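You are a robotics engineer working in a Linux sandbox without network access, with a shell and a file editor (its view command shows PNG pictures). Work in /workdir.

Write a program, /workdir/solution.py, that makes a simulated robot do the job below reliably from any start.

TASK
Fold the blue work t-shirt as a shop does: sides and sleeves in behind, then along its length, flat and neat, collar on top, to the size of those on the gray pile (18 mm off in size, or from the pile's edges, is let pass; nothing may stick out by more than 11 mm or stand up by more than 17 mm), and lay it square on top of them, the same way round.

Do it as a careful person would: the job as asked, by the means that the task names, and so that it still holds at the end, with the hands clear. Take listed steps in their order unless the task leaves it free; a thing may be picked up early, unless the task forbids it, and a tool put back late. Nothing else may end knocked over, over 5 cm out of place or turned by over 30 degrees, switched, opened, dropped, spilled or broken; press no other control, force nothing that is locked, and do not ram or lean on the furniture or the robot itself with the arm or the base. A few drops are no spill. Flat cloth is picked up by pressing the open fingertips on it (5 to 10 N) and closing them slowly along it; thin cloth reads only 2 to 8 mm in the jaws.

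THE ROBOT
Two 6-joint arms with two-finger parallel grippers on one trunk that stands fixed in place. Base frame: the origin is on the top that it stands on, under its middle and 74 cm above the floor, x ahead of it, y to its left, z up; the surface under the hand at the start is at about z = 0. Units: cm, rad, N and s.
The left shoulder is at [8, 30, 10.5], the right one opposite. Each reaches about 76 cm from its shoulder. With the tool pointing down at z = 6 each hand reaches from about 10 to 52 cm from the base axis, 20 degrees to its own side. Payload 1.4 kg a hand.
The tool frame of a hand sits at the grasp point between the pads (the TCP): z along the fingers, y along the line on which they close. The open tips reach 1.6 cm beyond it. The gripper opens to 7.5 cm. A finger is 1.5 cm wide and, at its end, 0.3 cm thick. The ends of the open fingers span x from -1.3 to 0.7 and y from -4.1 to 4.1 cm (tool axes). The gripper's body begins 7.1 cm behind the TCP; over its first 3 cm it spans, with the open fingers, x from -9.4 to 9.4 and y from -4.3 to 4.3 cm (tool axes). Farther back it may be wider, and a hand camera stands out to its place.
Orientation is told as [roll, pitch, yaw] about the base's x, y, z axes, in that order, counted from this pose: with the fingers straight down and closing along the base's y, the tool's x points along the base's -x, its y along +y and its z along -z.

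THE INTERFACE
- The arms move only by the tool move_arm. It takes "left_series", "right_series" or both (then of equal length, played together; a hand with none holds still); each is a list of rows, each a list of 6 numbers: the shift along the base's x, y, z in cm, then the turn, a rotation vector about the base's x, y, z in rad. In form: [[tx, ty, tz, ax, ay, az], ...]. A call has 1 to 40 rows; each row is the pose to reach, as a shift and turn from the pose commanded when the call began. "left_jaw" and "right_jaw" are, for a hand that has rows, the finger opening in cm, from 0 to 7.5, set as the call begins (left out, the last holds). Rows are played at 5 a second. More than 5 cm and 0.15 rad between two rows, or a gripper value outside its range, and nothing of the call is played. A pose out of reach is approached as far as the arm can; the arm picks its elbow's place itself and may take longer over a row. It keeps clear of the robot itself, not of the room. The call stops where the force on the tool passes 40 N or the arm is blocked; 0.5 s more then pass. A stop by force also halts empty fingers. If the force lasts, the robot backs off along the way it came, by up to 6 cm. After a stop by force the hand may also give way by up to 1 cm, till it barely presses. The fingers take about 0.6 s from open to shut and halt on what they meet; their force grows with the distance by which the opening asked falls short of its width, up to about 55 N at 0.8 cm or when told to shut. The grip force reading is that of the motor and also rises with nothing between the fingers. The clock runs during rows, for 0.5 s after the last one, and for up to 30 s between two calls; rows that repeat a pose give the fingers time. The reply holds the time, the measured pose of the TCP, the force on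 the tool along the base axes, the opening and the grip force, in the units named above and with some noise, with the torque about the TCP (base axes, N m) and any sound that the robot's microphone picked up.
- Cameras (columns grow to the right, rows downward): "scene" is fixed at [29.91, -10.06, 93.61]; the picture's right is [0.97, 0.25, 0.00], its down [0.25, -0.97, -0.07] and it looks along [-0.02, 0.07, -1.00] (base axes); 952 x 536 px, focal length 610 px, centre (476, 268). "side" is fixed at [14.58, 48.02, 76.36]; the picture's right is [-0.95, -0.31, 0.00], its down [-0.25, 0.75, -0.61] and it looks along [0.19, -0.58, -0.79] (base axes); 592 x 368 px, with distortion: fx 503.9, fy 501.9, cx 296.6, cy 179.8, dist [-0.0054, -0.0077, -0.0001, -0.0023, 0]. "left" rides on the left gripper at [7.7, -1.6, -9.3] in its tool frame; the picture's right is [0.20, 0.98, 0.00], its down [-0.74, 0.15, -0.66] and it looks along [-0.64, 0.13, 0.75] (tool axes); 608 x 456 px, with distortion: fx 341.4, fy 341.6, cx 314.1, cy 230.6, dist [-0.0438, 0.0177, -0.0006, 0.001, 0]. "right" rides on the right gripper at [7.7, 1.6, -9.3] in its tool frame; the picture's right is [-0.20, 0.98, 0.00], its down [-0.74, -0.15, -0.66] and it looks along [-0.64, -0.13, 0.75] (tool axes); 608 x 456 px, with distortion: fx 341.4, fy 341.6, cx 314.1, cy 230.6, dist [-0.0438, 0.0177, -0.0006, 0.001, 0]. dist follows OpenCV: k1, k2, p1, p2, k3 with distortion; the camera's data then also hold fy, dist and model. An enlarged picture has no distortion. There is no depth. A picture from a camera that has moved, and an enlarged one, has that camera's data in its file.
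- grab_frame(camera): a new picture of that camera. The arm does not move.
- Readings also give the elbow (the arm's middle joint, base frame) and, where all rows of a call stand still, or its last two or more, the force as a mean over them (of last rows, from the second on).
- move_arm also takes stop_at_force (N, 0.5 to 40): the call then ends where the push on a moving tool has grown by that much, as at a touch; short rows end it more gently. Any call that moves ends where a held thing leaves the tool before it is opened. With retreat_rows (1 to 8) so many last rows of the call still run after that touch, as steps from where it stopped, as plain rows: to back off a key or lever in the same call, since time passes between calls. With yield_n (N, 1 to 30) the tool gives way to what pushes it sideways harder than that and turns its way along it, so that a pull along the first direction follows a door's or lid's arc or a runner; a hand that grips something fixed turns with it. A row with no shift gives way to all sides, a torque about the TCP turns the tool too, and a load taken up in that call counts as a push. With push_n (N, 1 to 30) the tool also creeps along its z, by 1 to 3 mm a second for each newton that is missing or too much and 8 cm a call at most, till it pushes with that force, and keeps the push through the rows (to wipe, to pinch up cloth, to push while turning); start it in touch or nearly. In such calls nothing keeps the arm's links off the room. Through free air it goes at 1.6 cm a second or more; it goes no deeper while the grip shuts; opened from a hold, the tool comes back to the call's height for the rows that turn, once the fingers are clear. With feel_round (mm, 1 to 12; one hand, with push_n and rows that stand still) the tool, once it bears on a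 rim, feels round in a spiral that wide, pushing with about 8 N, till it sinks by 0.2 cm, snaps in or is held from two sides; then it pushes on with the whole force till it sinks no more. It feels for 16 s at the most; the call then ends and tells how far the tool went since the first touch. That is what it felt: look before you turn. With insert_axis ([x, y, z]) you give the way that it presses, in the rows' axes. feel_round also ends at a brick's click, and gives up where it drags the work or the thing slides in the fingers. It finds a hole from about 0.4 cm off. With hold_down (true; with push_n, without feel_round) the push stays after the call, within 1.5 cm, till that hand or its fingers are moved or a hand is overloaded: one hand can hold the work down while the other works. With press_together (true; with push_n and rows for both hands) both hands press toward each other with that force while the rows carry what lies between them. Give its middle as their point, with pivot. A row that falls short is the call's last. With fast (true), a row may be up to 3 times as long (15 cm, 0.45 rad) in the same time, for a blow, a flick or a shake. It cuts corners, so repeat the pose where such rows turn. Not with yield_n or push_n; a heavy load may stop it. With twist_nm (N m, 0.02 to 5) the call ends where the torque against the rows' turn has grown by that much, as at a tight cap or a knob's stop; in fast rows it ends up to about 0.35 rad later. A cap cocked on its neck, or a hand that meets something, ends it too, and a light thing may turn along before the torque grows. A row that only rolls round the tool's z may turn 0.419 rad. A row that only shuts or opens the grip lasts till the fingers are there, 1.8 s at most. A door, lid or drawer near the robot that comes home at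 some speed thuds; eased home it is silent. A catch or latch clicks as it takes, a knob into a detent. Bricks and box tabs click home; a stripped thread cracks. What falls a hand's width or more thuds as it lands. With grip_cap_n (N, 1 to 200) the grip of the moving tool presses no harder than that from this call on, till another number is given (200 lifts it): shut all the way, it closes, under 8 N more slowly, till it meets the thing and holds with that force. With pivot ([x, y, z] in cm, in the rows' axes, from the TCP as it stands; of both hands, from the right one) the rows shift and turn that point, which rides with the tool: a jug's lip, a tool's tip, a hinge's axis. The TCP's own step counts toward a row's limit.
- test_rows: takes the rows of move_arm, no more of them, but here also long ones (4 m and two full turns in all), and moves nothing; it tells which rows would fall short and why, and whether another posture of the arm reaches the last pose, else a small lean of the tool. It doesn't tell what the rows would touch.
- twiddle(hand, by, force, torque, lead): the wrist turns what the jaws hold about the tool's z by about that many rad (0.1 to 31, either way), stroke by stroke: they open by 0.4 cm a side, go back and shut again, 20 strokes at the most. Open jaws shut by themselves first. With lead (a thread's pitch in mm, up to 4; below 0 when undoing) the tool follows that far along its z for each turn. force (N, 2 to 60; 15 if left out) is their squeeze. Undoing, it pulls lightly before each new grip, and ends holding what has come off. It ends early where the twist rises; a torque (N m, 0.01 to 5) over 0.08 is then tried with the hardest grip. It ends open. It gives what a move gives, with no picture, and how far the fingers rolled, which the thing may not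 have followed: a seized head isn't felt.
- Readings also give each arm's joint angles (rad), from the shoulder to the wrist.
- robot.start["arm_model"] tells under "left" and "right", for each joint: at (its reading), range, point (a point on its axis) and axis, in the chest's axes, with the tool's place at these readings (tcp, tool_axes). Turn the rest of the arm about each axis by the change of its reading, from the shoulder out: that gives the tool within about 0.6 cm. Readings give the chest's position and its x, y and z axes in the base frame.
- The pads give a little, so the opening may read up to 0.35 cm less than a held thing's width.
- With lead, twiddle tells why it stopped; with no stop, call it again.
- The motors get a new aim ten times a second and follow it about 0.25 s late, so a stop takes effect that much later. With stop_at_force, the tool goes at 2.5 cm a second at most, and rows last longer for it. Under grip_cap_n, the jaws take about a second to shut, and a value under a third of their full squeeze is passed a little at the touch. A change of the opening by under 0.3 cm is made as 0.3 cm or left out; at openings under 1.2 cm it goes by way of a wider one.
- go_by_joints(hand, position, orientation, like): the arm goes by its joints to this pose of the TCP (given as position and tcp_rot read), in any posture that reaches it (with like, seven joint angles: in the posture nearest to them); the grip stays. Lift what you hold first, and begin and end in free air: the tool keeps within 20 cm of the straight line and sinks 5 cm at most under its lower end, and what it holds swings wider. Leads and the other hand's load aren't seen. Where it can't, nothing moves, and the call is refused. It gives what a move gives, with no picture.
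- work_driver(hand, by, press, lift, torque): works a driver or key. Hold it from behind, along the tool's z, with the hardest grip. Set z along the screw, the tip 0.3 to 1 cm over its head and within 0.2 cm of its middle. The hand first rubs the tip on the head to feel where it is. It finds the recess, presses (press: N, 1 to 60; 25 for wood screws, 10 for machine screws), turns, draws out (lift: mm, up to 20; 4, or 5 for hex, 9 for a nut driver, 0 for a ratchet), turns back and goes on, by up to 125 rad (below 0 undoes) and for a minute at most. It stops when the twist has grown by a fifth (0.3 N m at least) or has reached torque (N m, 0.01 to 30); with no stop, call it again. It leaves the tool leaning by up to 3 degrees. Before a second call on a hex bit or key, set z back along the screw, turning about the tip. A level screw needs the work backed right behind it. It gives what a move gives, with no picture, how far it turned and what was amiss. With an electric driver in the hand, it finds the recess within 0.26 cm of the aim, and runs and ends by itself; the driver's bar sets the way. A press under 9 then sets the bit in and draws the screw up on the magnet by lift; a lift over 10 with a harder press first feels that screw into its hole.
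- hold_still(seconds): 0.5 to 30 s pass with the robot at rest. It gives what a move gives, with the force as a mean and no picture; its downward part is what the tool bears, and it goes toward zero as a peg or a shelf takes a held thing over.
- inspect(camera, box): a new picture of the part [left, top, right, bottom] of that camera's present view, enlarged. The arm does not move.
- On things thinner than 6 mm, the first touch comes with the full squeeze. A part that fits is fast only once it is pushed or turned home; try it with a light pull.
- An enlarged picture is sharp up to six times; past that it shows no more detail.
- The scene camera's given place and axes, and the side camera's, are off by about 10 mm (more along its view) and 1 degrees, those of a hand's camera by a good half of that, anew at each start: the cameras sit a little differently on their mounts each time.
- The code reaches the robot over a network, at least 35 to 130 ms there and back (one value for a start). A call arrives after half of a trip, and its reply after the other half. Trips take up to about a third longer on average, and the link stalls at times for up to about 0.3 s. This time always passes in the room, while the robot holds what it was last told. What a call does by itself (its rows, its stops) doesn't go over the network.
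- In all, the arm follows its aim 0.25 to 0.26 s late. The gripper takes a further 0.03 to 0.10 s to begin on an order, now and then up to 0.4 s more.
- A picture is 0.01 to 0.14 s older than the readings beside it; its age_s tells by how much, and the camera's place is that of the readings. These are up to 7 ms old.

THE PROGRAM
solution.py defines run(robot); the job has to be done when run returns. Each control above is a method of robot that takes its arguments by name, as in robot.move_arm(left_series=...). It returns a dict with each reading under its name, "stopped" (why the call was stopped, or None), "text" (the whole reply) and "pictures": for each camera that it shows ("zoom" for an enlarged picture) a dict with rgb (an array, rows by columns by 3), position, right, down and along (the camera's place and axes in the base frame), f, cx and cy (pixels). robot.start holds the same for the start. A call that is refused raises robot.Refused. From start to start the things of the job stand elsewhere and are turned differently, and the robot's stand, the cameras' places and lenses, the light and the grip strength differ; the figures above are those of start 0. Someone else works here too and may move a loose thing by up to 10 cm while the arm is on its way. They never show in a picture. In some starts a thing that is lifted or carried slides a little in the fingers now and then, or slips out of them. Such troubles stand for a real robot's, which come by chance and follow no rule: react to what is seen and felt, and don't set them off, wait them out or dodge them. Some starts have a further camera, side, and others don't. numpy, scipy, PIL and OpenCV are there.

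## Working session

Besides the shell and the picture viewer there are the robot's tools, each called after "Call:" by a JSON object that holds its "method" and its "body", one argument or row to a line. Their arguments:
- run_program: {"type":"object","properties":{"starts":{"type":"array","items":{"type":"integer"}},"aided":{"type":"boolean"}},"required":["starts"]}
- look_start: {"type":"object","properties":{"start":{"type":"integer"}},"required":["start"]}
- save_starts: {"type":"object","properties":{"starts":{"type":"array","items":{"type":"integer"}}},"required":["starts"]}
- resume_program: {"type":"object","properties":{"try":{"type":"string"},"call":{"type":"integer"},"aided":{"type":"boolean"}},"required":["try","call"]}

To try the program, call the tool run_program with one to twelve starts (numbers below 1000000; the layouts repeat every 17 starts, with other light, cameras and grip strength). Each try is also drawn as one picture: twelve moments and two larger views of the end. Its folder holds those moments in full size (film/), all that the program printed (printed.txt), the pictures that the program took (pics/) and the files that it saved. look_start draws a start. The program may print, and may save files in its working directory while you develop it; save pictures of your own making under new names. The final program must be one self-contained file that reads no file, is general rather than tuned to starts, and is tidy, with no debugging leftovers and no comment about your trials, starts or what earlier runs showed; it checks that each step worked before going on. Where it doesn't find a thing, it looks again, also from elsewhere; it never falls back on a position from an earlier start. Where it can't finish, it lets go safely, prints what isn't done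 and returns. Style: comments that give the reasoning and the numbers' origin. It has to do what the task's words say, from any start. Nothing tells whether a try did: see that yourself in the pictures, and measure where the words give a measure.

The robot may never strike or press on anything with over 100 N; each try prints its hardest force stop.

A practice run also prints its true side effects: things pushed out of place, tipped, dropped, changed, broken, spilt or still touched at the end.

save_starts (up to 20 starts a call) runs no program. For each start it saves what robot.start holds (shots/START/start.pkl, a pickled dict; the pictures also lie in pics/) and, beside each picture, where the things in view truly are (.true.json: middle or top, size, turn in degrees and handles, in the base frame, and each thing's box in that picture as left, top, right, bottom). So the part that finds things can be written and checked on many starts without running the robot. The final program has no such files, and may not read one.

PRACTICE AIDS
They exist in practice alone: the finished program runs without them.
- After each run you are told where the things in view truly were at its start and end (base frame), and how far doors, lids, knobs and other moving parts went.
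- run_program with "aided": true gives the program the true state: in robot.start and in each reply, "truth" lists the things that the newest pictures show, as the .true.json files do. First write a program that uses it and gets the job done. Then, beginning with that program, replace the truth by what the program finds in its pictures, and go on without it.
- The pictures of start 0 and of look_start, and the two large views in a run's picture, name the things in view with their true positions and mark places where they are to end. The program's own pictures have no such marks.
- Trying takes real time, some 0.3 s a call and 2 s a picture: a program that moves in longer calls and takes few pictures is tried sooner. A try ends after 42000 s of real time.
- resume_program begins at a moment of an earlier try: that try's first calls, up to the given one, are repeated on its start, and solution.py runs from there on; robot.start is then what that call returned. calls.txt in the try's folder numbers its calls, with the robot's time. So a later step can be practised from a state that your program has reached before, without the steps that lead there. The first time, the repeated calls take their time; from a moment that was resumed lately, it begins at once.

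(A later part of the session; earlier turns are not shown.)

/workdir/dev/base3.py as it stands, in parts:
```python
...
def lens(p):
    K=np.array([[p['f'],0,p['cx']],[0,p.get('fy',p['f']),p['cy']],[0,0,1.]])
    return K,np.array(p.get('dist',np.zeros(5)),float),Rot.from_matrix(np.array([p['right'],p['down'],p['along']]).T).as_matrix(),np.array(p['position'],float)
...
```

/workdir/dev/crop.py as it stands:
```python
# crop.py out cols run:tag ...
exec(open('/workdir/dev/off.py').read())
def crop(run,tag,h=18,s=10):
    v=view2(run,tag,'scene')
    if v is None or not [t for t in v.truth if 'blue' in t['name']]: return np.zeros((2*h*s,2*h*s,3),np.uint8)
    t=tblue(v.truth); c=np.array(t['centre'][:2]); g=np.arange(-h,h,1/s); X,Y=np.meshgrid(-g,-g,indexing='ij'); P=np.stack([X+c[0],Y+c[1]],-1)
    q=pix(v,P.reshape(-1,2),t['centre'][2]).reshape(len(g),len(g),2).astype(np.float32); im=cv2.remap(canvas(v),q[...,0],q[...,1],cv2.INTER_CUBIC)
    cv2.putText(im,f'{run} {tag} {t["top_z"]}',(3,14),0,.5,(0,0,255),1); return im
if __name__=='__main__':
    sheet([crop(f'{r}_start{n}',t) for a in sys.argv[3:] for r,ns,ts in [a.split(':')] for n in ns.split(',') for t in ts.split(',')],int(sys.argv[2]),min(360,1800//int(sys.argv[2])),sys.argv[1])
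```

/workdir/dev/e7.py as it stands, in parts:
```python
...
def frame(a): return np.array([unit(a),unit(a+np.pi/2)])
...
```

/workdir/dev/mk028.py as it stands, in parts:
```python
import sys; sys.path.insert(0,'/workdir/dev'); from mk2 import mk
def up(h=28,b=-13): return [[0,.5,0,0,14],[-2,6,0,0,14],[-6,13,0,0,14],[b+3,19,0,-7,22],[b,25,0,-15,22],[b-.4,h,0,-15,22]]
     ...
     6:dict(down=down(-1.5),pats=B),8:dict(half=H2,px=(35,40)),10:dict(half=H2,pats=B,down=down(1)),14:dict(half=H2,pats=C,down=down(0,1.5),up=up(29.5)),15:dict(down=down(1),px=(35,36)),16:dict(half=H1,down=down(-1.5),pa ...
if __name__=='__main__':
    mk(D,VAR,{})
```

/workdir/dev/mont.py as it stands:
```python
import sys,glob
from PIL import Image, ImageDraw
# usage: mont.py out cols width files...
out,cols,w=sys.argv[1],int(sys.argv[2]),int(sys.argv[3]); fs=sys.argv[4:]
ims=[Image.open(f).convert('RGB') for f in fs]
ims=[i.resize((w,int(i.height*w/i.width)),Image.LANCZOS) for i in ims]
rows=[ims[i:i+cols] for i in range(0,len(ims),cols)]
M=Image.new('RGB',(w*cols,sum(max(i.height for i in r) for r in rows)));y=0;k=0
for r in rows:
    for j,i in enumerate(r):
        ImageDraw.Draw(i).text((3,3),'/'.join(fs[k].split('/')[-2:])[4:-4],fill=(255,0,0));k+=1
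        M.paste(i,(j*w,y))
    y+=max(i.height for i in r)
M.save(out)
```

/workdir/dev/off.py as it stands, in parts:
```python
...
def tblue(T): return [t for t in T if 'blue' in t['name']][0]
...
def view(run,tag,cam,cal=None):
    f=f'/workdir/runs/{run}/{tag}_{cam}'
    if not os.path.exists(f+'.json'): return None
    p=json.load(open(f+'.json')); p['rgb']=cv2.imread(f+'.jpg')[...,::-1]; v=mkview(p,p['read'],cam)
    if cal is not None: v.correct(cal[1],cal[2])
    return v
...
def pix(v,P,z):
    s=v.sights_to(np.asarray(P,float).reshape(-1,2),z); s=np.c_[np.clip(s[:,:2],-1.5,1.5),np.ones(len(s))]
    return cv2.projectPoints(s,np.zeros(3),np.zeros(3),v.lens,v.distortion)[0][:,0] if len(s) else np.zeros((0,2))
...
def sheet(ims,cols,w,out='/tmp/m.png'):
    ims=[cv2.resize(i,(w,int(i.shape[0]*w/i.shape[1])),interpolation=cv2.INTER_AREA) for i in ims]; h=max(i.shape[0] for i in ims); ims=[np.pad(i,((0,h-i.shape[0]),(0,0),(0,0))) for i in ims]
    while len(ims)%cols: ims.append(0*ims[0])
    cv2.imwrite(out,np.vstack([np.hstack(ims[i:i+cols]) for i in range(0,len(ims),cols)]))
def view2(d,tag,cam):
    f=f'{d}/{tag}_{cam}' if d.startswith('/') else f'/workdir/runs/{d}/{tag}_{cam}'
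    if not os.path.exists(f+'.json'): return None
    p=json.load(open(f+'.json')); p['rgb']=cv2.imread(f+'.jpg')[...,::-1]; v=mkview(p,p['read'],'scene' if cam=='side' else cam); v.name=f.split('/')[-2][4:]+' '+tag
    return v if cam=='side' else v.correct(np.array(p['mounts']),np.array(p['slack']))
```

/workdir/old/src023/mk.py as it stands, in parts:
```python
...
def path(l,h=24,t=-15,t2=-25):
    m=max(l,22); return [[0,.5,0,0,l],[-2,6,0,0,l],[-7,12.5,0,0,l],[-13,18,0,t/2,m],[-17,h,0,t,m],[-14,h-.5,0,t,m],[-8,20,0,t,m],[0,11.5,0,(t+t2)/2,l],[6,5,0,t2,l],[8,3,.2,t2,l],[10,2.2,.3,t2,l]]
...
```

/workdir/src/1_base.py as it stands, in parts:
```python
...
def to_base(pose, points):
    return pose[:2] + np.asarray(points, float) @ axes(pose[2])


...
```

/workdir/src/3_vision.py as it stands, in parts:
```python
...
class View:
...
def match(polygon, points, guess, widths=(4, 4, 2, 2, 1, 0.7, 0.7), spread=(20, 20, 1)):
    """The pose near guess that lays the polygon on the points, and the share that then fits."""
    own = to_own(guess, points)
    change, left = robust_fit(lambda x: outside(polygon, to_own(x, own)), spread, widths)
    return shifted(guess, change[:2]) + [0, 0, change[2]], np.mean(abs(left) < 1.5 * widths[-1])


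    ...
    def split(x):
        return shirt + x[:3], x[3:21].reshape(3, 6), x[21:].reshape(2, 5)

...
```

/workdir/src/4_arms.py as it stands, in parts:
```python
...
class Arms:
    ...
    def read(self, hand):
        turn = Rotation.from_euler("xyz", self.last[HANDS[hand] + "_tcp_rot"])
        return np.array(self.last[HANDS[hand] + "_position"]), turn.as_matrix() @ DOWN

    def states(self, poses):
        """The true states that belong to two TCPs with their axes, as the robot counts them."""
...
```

```bash
cd /workdir; python3 dev/ev.py 028 'e01|z01' | cut -c1-200; for n in 0 1 2 3 4 5 6 8 10 14 15 16; do echo -n "$n: "; grep "TRUTH [gez]" runs/028_start$n/log.txt | sed 's/.*TRUTH \(...\).*"top_z": \([0-9.]*\).*/\1=\2/' | tr '\n' ' '; grep JUDGE runs/028_start$n/log.txt; done; grep -c '!!' runs/028_start*/log.txt
```

```text
  0 e01 sh [-9.2 12.3] [-11.1 -10.7] fold [ 10.5   8.2] [  9.9 -10.5] neck [-12.0  -0.4] hem [-12.2  -9.5] c [ 0.0 -0.4] a -4.5 top 7.7 | home 26.0 26.4   7 lo [-0.9 -0.0] -3
  0 z01 sh [-9.3 12.4] [-11.7  -9.9] fold [ 10.7   8.0] [ 10.5 -10.5] neck [-11.9  -0.5] hem [-12.2  -9.4] c [ 0.0 -0.4] a -5.3 top 7.6 | home 0.5 0.5   3 lo [-1.0  0.4] -3
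  1 e01 sh [-10.8  11.0] [-11.3  -9.7] fold [ 10.2   8.4] [ 9.8 -9.1] neck [-11.8   1.6] hem [-11.3  -9.6] c [-0.0  0.7] a -2.1 top 8.2 | home 32.2 30.8 -23 lo [-0.9  0.0] -2
  1 z01 sh [-10.6  11.1] [-11.2  -9.6] fold [ 10.6   8.6] [10.7 -9.3] neck [-11.7   1.7] hem [-11.4  -9.6] c [-0.0  0.8] a -1.9 top 7.7 | home 0.1 0.6   3 lo [-1.1 -0.4] -3
  2 e01 sh [-11.1   9.9] [-11.0 -12.2] fold [ 10.7   8.5] [ 9.1 -8.9] neck [-12.2  -0.3] hem [-11.3  -9.5] c [-0.6 -0.8] a  0.3 top 8.6 | home 26.9 25.9 -10 lo [-0.9 -0.0] -3
  2 z01 sh [-10.9   9.9] [-10.6 -12.4] fold [ 11.3   8.3] [11.2 -7.7] neck [-12.1  -0.3] hem [-11.1  -9.5] c [-0.3 -0.9] a  2.3 top 8.2 | home 1.0 1.0   1 lo [-1.4 -0.8] -3
  3 e01 sh [-9.7 11.3] [-9.8 -9.3] fold [ 11.3   8.1] [11.1 -9.2] neck [-9.9  3.0] hem [ -7.0 -10.8] c [ 0.9  0.4] a -2.3 top 8.6 | home 16.9 16.9  10 lo [-0.9  0.0] -3
  3 z01 sh [-9.2 11.3] [-9.6 -9.3] fold [ 11.9   8.0] [11.9 -9.3] neck [-9.6  3.0] hem [ -6.8 -10.6] c [ 1.1  0.3] a -2.7 top 8.5 | home 0.9 1.4 -12 lo [-0.6 -0.8] -3
  4 e01 sh [-11.2  10.2] [ -9.5 -11.2] fold [ 10.7   8.3] [10.3 -8.2] neck [-11.3  -1.0] hem [ -9.9 -11.1] c [ 0.3 -0.4] a  1.7 top 8.7 | home 27.9 28.6   8 lo [-0.9 -0.3] -3
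  4 z01 sh [-11.0  10.1] [ -9.5 -11.2] fold [ 11.3   8.4] [11.4 -8.5] neck [-11.3  -1.0] hem [ -9.8 -10.9] c [ 0.5 -0.4] a  1.9 top 7.7 | home 1.6 1.6   0 lo [-1.0  0.4] -3
  5 e01 sh [-10.8   9.9] [-10.4 -11.3] fold [ 10.8   8.4] [11.1 -8.3] neck [-11.7  -0.2] hem [ -9.2 -10.4] c [-0.0  0.1] a  1.4 top 7.9 | home 27.8 24.8 -15 lo [-0.7  1.6] -1
  5 z01 sh [-10.8  10.0] [-10.3 -11.2] fold [ 10.5   8.8] [11.9 -7.9] neck [-11.6  -0.1] hem [ -9.1 -10.4] c [ 0.2  0.2] a  2.7 top 7.8 | home 1.6 1.0   5 lo [-1.3 -0.1] 0
  6 e01 sh [-10.3  11.4] [-10.7 -10.3] fold [ 10.9   7.7] [10.3 -9.6] neck [-11.6   0.8] hem [-10.2  -8.7] c [ 0.4 -0.6] a -2.8 top 8.2 | home 11.4 11.1  18 lo [-0.9 -0.0] -2
  6 z01 sh [-10.4  11.2] [-10.6 -10.4] fold [ 11.9   7.3] [10.9 -9.6] neck [-11.6   0.7] hem [-10.3  -8.8] c [ 0.5 -0.6] a -3.1 top 8.1 | home 0.5 0.6  -5 lo [-0.7 -0.8] -2
  8 e01 sh [-10.5  10.2] [-10.5 -11.3] fold [ 11.3   7.8] [10.8 -9.7] neck [-11.7  -1.2] hem [-11.5  -8.2] c [ 0.4 -0.4] a -0.9 top 8.2 | home 29.9 29.1 -31 lo [-0.9  0.1] -3
  8 z01 sh [-9.8 10.9] [-10.5 -11.3] fold [ 11.8   8.0] [11.6 -9.6] neck [-11.6  -1.2] hem [-11.4  -8.1] c [ 0.5 -0.4] a -1.4 top 8.1 | home 1.1 1.0   3 lo [-0.9 -0.3] -2
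 10 e01 sh [-10.0  10.1] [-11.2  -8.8] fold [ 11.9   8.8] [12.0 -8.8] neck [-10.6  -1.0] hem [-11.7  -8.6] c [ 1.2 -0.1] a -1.8 top 8.0 | home 28.4 28.2  21 lo [-0.9 -0.2] -3
 10 z01 sh [-10.0  10.1] [-11.1  -8.7] fold [ 12.4   8.9] [12.5 -8.9] neck [-10.5  -1.1] hem [-11.6  -8.5] c [ 1.3 -0.0] a -1.6 top 8.0 | home 0.4 0.6   0 lo [-0.8 -0.5] -3
 14 e01 sh [-9.2 12.1] [-10.6 -10.9] fold [ 10.4   8.2] [10.5 -9.6] neck [-11.8  -2.3] hem [-9.4 -6.1] c [ 0.2 -0.6] a -2.8 top 8.4 | home 30.4 30.6  11 lo [-0.9 -0.0] -3
 14 z01 sh [-9.3 12.1] [ -9.6 -11.6] fold [ 11.8   7.5] [11.8 -9.7] neck [-11.9  -2.4] hem [-9.5 -6.3] c [ 0.3 -0.6] a -2.1 top 8.1 | home 0.9 0.8   2 lo [-1.0  0.1] -2
 15 e01 sh [-10.3  11.3] [-11.9 -10.4] fold [ 10.9   8.2] [10.1 -9.4] neck [-12.0  -0.4] hem [-11.8 -10.1] c [-0.3 -0.0] a -3.0 top 7.8 | home 34.5 34.5   2 lo [-0.8  0.1] -3
 15 z01 sh [-10.4  11.1] [-11.6 -10.7] fold [ 11.5   8.2] [11.3 -8.6] neck [-11.9  -0.6] hem [-11.8 -10.1] c [-0.3 -0.1] a -1.6 top 7.3 | home 1.5 1.6   3 lo [-0.9 -0.0] -3
 16 e01 sh [-9.3 12.3] [-11.2  -9.5] fold [ 11.5   8.5] [ 9.8 -9.0] neck [-11.8   0.7] hem [-12.6  -9.8] c [-0.0  0.6] a -4.9 top 7.9 | home 34.9 34.2 -29 lo [-0.9 -0.1] -2
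 16 z01 sh [-9.3 12.5] [-11.2  -9.5] fold [ 12.0   8.8] [10.4 -8.7] neck [-11.7   0.6] hem [-12.7  -9.8] c [ 0.1  0.7] a -4.5 top 7.6 | home 1.2 1.2   5 lo [-0.9 -0.3] -2
0: g01=2.6 g02=2.6 g03=30.2 g04=26.3 g05=9.3 e01=7.7 e02=7.6 e03=7.6 e04=7.6 e05=7.6 e06=7.6 e07=7.6 z01=7.6 JUDGE [0.75 0.49 0.05 1.43]
1: g01=2.4 g02=2.4 g03=31.5 g04=9.4 e01=8.2 e02=8.2 e03=7.7 e04=7.7 e05=7.7 e06=7.7 e07=7.7 z01=7.7 JUDGE [ 0.4  -0.64  0.13  1.62]
2: g01=2.5 g02=2.5 g03=30.7 g04=9.5 e01=8.6 e02=8.7 e03=8.4 e04=8.4 e05=8.2 e06=8.2 e07=8.2 z01=8.2 JUDGE [ 0.5   2.18 -0.25  0.08]
3: g01=2.7 g02=2.7 g03=31.0 g04=9.4 e01=8.6 e02=8.7 e03=8.6 e04=8.6 e05=8.6 e06=8.5 e07=8.5 z01=8.5 JUDGE [-0.91 -0.87  0.89  0.86]
4: g01=2.6 g02=2.6 g03=30.8 g04=13.6 e01=8.7 e02=8.6 e03=8.0 e04=7.9 e05=7.7 e06=7.7 e07=7.7 z01=7.7 JUDGE [ 0.26  0.89  0.63 -0.55]
5: g01=2.7 g02=2.7 g03=30.5 g04=25.9 g05=9.0 e01=7.9 e02=7.8 e03=7.8 e04=7.8 e05=7.8 e06=7.8 e07=7.8 z01=7.8 JUDGE [0.41 1.02 0.57 0.23]
6: g01=2.6 g02=2.6 g03=29.6 g04=9.4 e01=8.2 e02=8.1 e03=8.1 e04=8.1 e05=8.1 e06=8.1 e07=8.1 z01=8.1 JUDGE [0.12 0.57 0.57 0.11]
8: g01=2.4 g02=2.4 g03=30.1 g04=9.3 e01=8.2 e02=8.2 e03=8.2 e04=8.2 e05=8.1 e06=8.1 e07=8.1 z01=8.1 JUDGE [-0.06  0.86  0.6  -0.33]
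10: g01=2.3 g02=2.3 g03=29.7 g04=8.9 e01=8.0 e02=8.0 e03=8.0 e04=8.0 e05=8.0 e06=8.0 e07=8.0 z01=8.0 JUDGE [-0.64  1.2   1.34 -0.16]
14: g01=2.3 g02=2.3 g03=31.9 g04=9.2 e01=8.4 e02=8.3 e03=8.2 e04=8.2 e05=8.1 e06=8.1 e07=8.1 z01=8.1 JUDGE [0.04 2.05 0.39 1.25]
15: g01=2.3 g02=2.3 g03=30.2 g04=9.2 e01=7.8 e02=7.7 e03=7.4 e04=7.4 e05=7.4 e06=7.3 e07=7.3 z01=7.3 JUDGE [0.61 0.64 0.21 0.56]
16: g01=2.4 g02=2.4 g03=30.0 g04=8.8 e01=7.9 e02=7.6 e03=7.6 e04=7.6 e05=7.6 e06=7.6 e07=7.6 z01=7.6 JUDGE [ 0.23 -0.62  0.41  1.16]
runs/028_start0/log.txt:0
runs/028_start1/log.txt:0
runs/028_start10/log.txt:1
runs/028_start14/log.txt:0
runs/028_start15/log.txt:0
runs/028_start16/log.txt:0
runs/028_start2/log.txt:0
runs/028_start3/log.txt:1
runs/028_start4/log.txt:0
runs/028_start5/log.txt:0
runs/028_start6/log.txt:0
runs/028_start8/log.txt:0
```

```bash
cd /workdir; cat > dev/crop2.py <<'E'
# crop2.py out cols RUN:n,n:tag,tag  - rectified in the true pile's frame, with its box
exec(open('/workdir/dev/off.py').read())
sys.path.insert(0,'/workdir/dev'); from ev import states
def crop(run,tag,cam='scene',h=15,s=14):
    v=view2(run,tag,cam); S=states('/workdir/runs/'+run)
    if v is None: return np.zeros((2*h*s,2*h*s,3),np.uint8)
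    k=max([t for t in S if t[0]==tag[0] and t<=tag] or [list(S)[-1]]); t,up,lo=S[k]; g=np.arange(-h,h,1/s); X,Y=np.meshgrid(-g,-g,indexing='ij'); P=to_base(up,np.stack([X,Y],-1))
    q=pix(v,P.reshape(-1,2),5.5).reshape(len(g),len(g),2).astype(np.float32); im=cv2.remap((255*(v.rgb[...,::-1]/255.)**.6).astype(np.uint8),q[...,0],q[...,1],cv2.INTER_CUBIC)
    cv2.rectangle(im,(int((h-10.75)*s),int((h-12.2)*s)),(int((h+10.75)*s),int((h+12.2)*s)),(0,255,0),1)
    cv2.putText(im,f'{run} {tag} {t["top_z"]}',(3,14),0,.5,(0,0,255),1); return im
if __name__=='__main__':
    sheet([crop(f'{r}_start{n}',*t.split('_')) for a in sys.argv[3:] for r,ns,ts in [a.split(':')] for n in ns.split(',') for t in ts.split(',')],int(sys.argv[2]),min(420,1800//int(sys.argv[2])),sys.argv[1])
E
python3 dev/crop2.py /tmp/m.png 4 028:0,1,2,3,4,5,6,8,10,14,15,16:e07; ls runs/028_start0
```

```text
a01_scene.jpg
a01_scene.json
a02_scene.jpg
a02_scene.json
a03_scene.jpg
a03_scene.json
b01_scene.jpg
b01_scene.json
b02_scene.jpg
b02_scene.json
b03_scene.jpg
b03_scene.json
c01_scene.jpg
c01_scene.json
c02_scene.jpg
c02_scene.json
c03_scene.jpg
c03_scene.json
c04_scene.jpg
c04_scene.json
calls.txt
e01_scene.jpg
e01_scene.json
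e01_side.jpg
e01_side.json
e02_scene.jpg
e02_scene.json
e03_scene.jpg
e03_scene.json
e04_scene.jpg
e04_scene.json
e05_scene.jpg
e05_scene.json
e06_scene.jpg
e06_scene.json
e07_scene.jpg
e07_scene.json
e07_side.jpg
e07_side.json
f01_scene.jpg
f01_scene.json
f02_scene.jpg
f02_scene.json
f03_left.jpg
f03_left.json
film
film.png
g01_scene.jpg
g01_scene.json
g02_scene.jpg
g02_scene.json
g03_scene.jpg
g03_scene.json
g04_left.jpg
g04_left.json
g04_right.jpg
g04_right.json
g04_scene.jpg
g04_scene.json
g04_side.jpg
g04_side.json
g05_left.jpg
g05_left.json
g05_right.jpg
g05_right.json
g05_scene.jpg
g05_scene.json
g05_side.jpg
g05_side.json
log.txt
pics
printed.txt
q01_scene.jpg
q01_scene.json
q02_left.jpg
q02_left.json
q03_scene.jpg
q03_scene.json
q04_scene.jpg
q04_scene.json
s01_scene.jpg
s01_scene.json
s02_left.jpg
s02_left.json
s02_right.jpg
s02_right.json
s02_scene.jpg
s02_scene.json
s03_left.jpg
s03_left.json
s03_right.jpg
s03_right.json
s03_scene.jpg
s03_scene.json
solution.py
z01_scene.jpg
z01_scene.json
z01_side.jpg
z01_side.json
```

View /tmp/m.png

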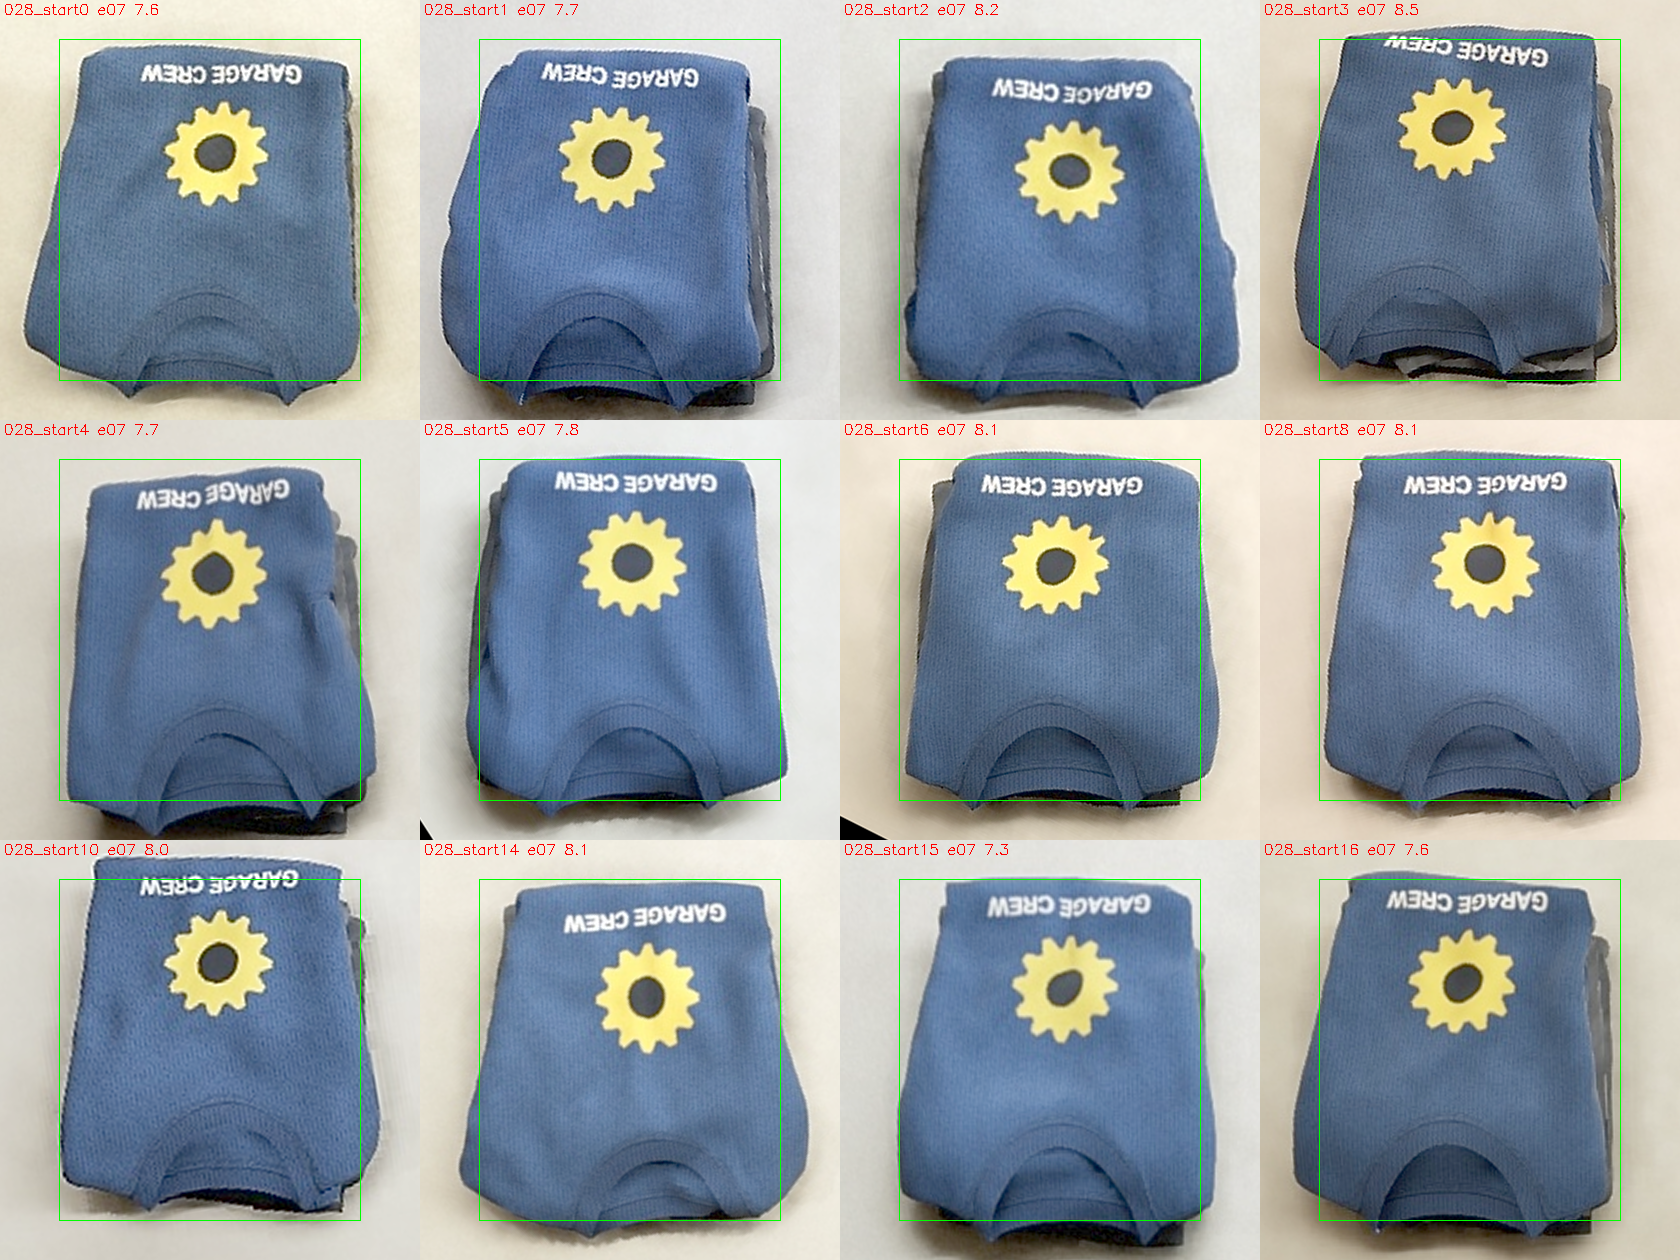

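```bash
cd /workdir; cat > dev/side.py <<'E'
# side.py out cols RUN:n,n:tag_cam  - enlarged part round the blue shirt
exec(open('/workdir/dev/off.py').read())
def crop(run,tag,cam):
    v=view2(run,tag,cam)
    if v is None or not [t for t in v.truth if 'blue' in t['name']]: return None
    t=tblue(v.truth); c=np.array(t['centre']); q=pix(v,[c[:2]],c[2])[0]; r=17*v.lens[0,0]/np.linalg.norm(v.place-c)
    M=np.array([[300/r,0,300-q[0]*300/r],[0,300/r,260-q[1]*300/r]]); im=cv2.warpAffine((255*(v.rgb[...,::-1]/255.)**.55).astype(np.uint8),M,(600,520),flags=cv2.INTER_CUBIC)
    cv2.putText(im,f'{run} {tag} {t["top_z"]} cam {v.place.round()}',(3,14),0,.5,(0,0,255),1); return im
ims=[crop(f'{r}_start{n}',*t.split('_')) for a in sys.argv[3:] for r,ns,ts in [a.split(':')] for n in ns.split(',') for t in ts.split(',')]
sheet([i for i in ims if i is not None],int(sys.argv[2]),min(600,1800//int(sys.argv[2])),sys.argv[1])
E
python3 dev/side.py /tmp/m.png 3 028:0,1,2,3,4,5,6,8,10,14,15,16:e07_side; grep -h '!!' runs/028_start{3,10}/log.txt
```

```text
[35] b travel<observe<fold_side n=21 t=67.2 real=463 !! margin -0.01 at 15:4
     !! TEXT ["right: row 1 (row 1: the arm can't take that pose from this posture; short by 0.0 cm and 0.087 rad)"]
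```

View /tmp/m.png

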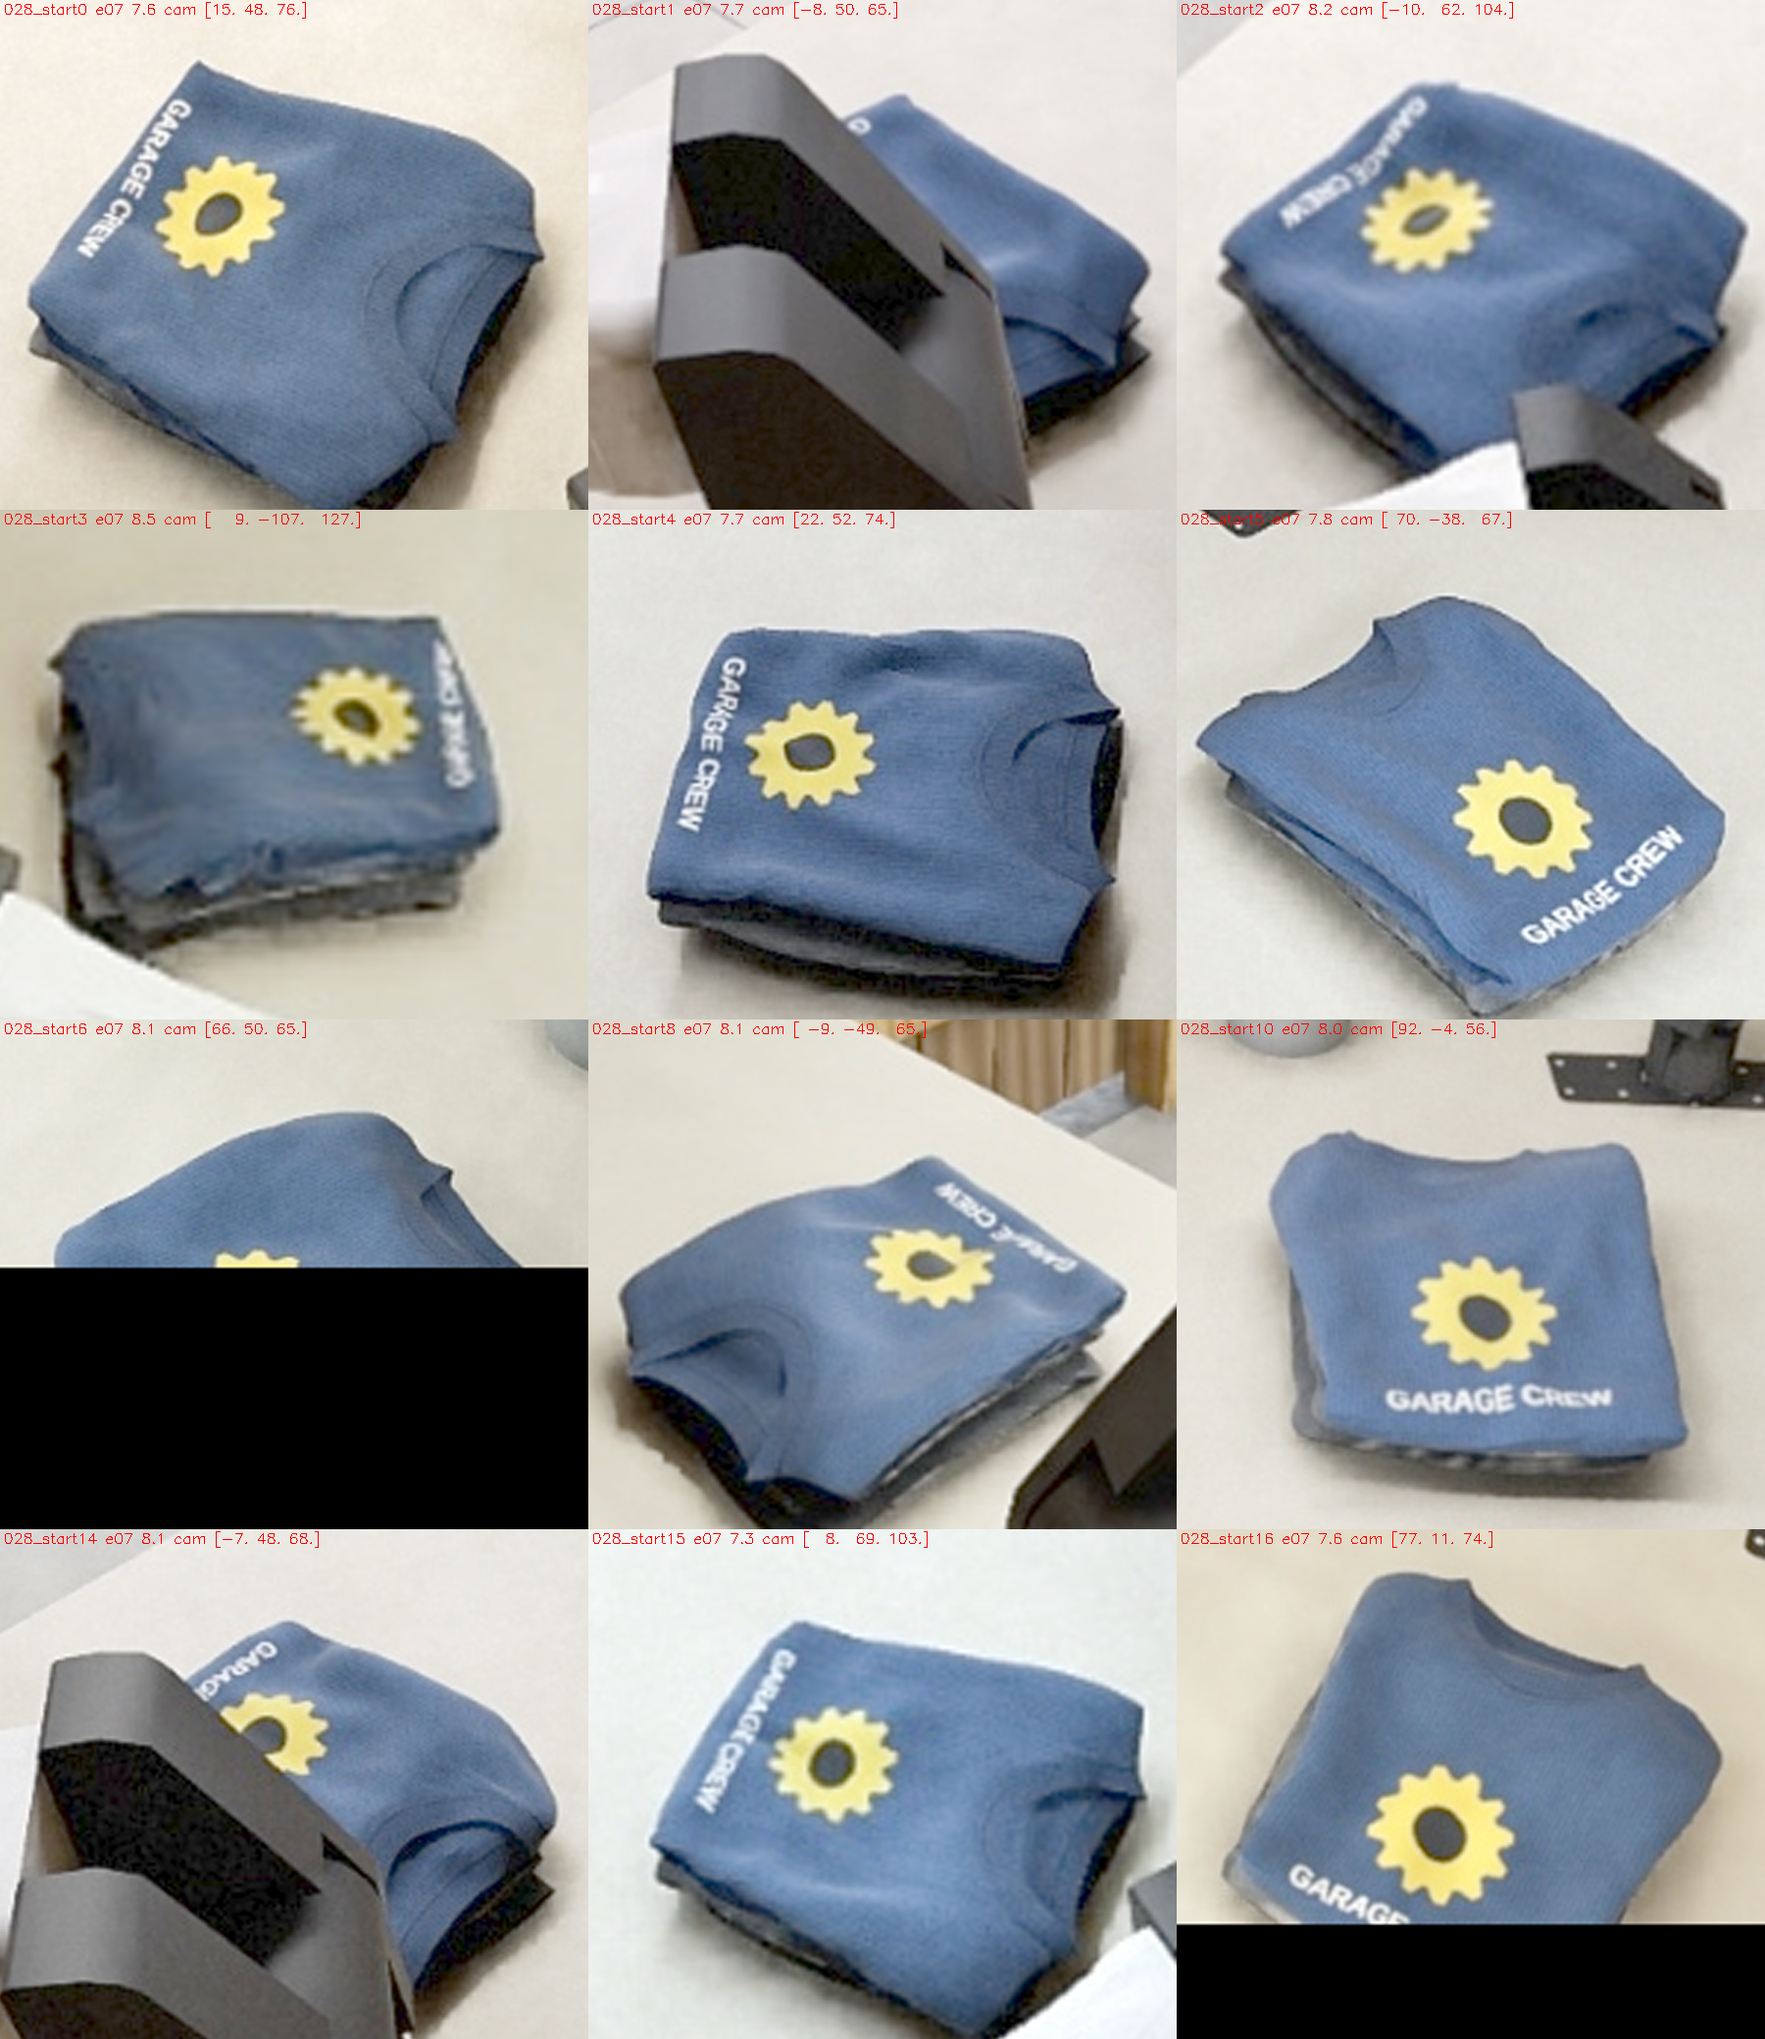

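```bash
cd /workdir; python3 dev/mont.py /tmp/m.png 3 600 runs/028_start0/g04_{side,left,right}.jpg runs/028_start0/g05_{side,left,right}.jpg runs/028_start5/g04_{side,left,right}.jpg runs/028_start5/g05_{side,left,right}.jpg; cat > dev/own.py <<'E'
# own.py RUN tagregex : own corners in the pile's frame
import sys,re,glob; sys.path.insert(0,'/workdir/dev'); from ev import *
for run in sorted(glob.glob(f'/workdir/runs/{sys.argv[1]}_start*'),key=lambda r:int(r.split('start')[1])):
    S=states(run)
    for tag,(t,up,lo) in S.items():
        if not re.match(sys.argv[2],tag): continue
        F=frame(up[2]); P=np.array(t['own_corners']+[t['neck']]); P[:,:2]=(P[:,:2]-up[:2])@F.T
        print('%3s'%run.split('start')[1],tag,'hem',P[0],P[1],'sleeve',P[2],P[3],'neck',P[4],'top',t['top_z'])
E
python3 dev/own.py 028 'g0[345]'
```

```text
  0 g03 hem [-10.4 -35.6   4.2] [-12.5 -22.0   5.5] sleeve [-12.8 -31.5  12.2] [-12.9 -25.9  11.3] neck [-15.4 -29.1   6.2] top 30.2
  0 g04 hem [-12.2  -3.7   3.6] [-10.9   8.9   4.2] sleeve [-8.8 -1.7  7.3] [-8.3  2.5  8.6] neck [-13.3  -1.0   3.1] top 26.3
  0 g05 hem [-12.1  -3.9   4.7] [-9.4  9.5  4.8] sleeve [-7.0 -1.2  4.7] [-4.7  3.1  4.9] neck [-11.9  -0.4   4.7] top 9.3
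  1 g03 hem [-12.6 -32.6   5.9] [-13.9 -19.7   5.9] sleeve [-15.9 -28.0  12.2] [-15.8 -22.1  13.6] neck [-18.0 -24.1   7.7] top 31.5
  1 g04 hem [-11.3  -2.6   4.6] [-9.5  7.3  5.2] sleeve [-8.0  0.2  5.4] [-4.3  4.6  5.4] neck [-11.6   1.7   4.3] top 9.4
  2 g03 hem [-13.3 -38.3   6.5] [-15.4 -26.2   5.4] sleeve [-17.1 -31.4  11.7] [-15.6 -28.2  11.1] neck [-18.1 -29.9   6.8] top 30.7
  2 g04 hem [-11.3 -10.6   4.1] [-9.3  8.4  6.4] sleeve [-8.7  0.1  5.5] [-7.4  0.8  4.7] neck [-11.9  -0.2   4.0] top 9.5
  3 g03 hem [-11.3 -30.5   6.6] [-14.4 -20.9   5.3] sleeve [-13.8 -27.4  13.0] [-14.9 -21.3  10.7] neck [-16.8 -21.3   7.7] top 31.0
  3 g04 hem [-6.9 -3.8  4.7] [-10.8   7.7   4.7] sleeve [-6.5 -1.7  7.0] [-6.1  4.4  5.8] neck [-9.9  2.9  4.7] top 9.4
  4 g03 hem [-15.1 -28.3   6.6] [-16.2 -22.5   5.1] sleeve [-17.6 -29.5  12.8] [-17.4 -21.2  12.2] neck [-19.0 -26.0   6.8] top 30.8
  4 g04 hem [-9.8 -2.9  5.0] [-11.0   5.5   4.6] sleeve [-5.4 -4.9  5.9] [-5.0  4.0  5.8] neck [-11.2  -1.0   4.4] top 13.6
  5 g03 hem [-11.1 -35.1   5.5] [-13.7 -22.9   6.0] sleeve [-14.7 -30.8  12.3] [-13.0 -27.4  11.5] neck [-16.4 -27.4   6.8] top 30.5
  5 g04 hem [-11.7  -3.4   4.0] [-11.9   8.2   4.2] sleeve [-8.7 -2.1  6.8] [-7.8  2.0  7.4] neck [-12.7  -0.4   3.2] top 25.9
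  5 g05 hem [-9.0 -4.9  6.8] [-10.2   7.5   6.2] sleeve [-7.2 -2.8  5.8] [-5.8  2.7  4.6] neck [-11.6  -0.2   4.6] top 9.0
  6 g03 hem [ -5.6 -35.6   5.3] [ -9.6 -24.9   6.5] sleeve [-10.7 -32.2  10.4] [ -9.4 -24.6  12.3] neck [-12.4 -27.3   5.7] top 29.6
  6 g04 hem [-10.0  -7.6   5.3] [-8.7  4.6  5.4] sleeve [-7.9 -3.9  5.9] [-4.2  2.4  6.3] neck [-11.6   0.8   4.3] top 9.4
  8 g03 hem [-12.0 -36.8   4.9] [-15.6 -24.4   6.7] sleeve [-17.0 -30.0  10.8] [-12.9 -27.0  10.2] neck [-17.3 -27.5   5.5] top 30.1
  8 g04 hem [-11.4  -6.0   4.5] [-8.1  5.0  4.8] sleeve [-7.5 -2.7  6.2] [-4.5  0.2  5.9] neck [-11.6  -1.2   4.3] top 9.3
 10 g03 hem [ -5.0 -35.3   3.9] [ -7.7 -23.5   6.3] sleeve [ -9.6 -27.8  10.2] [ -8.3 -22.9  10.4] neck [-10.5 -26.3   5.7] top 29.7
 10 g04 hem [-12.1  -7.4   5.2] [-8.5  3.9  4.7] sleeve [-7.1 -0.9  5.4] [-4.9  2.4  6.1] neck [-10.8  -0.7   4.7] top 8.9
 14 g03 hem [ -9.3 -37.7   6.5] [-14.1 -24.2   8.3] sleeve [-14.1 -31.2  11.1] [-13.2 -27.2  11.9] neck [-14.9 -29.7   7.2] top 31.9
 14 g04 hem [-9.4 -6.5  4.6] [-6.1  8.6  4.6] sleeve [-8.0 -0.0  4.2] [-5.6  2.0  4.8] neck [-11.7  -2.3   4.5] top 9.2
 15 g03 hem [-11.4 -33.1   6.2] [-11.8 -21.8   5.9] sleeve [-12.3 -28.3   9.7] [-11.4 -22.8  11.0] neck [-13.9 -26.7   6.2] top 30.2
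 15 g04 hem [-11.7  -7.3   4.3] [-9.9  6.3  5.7] sleeve [-8.8 -1.7  5.0] [-6.2  3.1  5.2] neck [-11.9  -0.4   4.0] top 9.2
 16 g03 hem [ -8.6 -33.3   4.3] [-10.8 -22.8   6.7] sleeve [-12.7 -29.2  11.2] [-12.7 -21.8  11.1] neck [-14.8 -25.0   6.0] top 30.0
 16 g04 hem [-12.9  -5.2   4.3] [-9.9  5.2  5.1] sleeve [-8.0 -2.2  5.9] [-5.8  5.2  6.2] neck [-12.0   0.9   4.2] top 8.8
```

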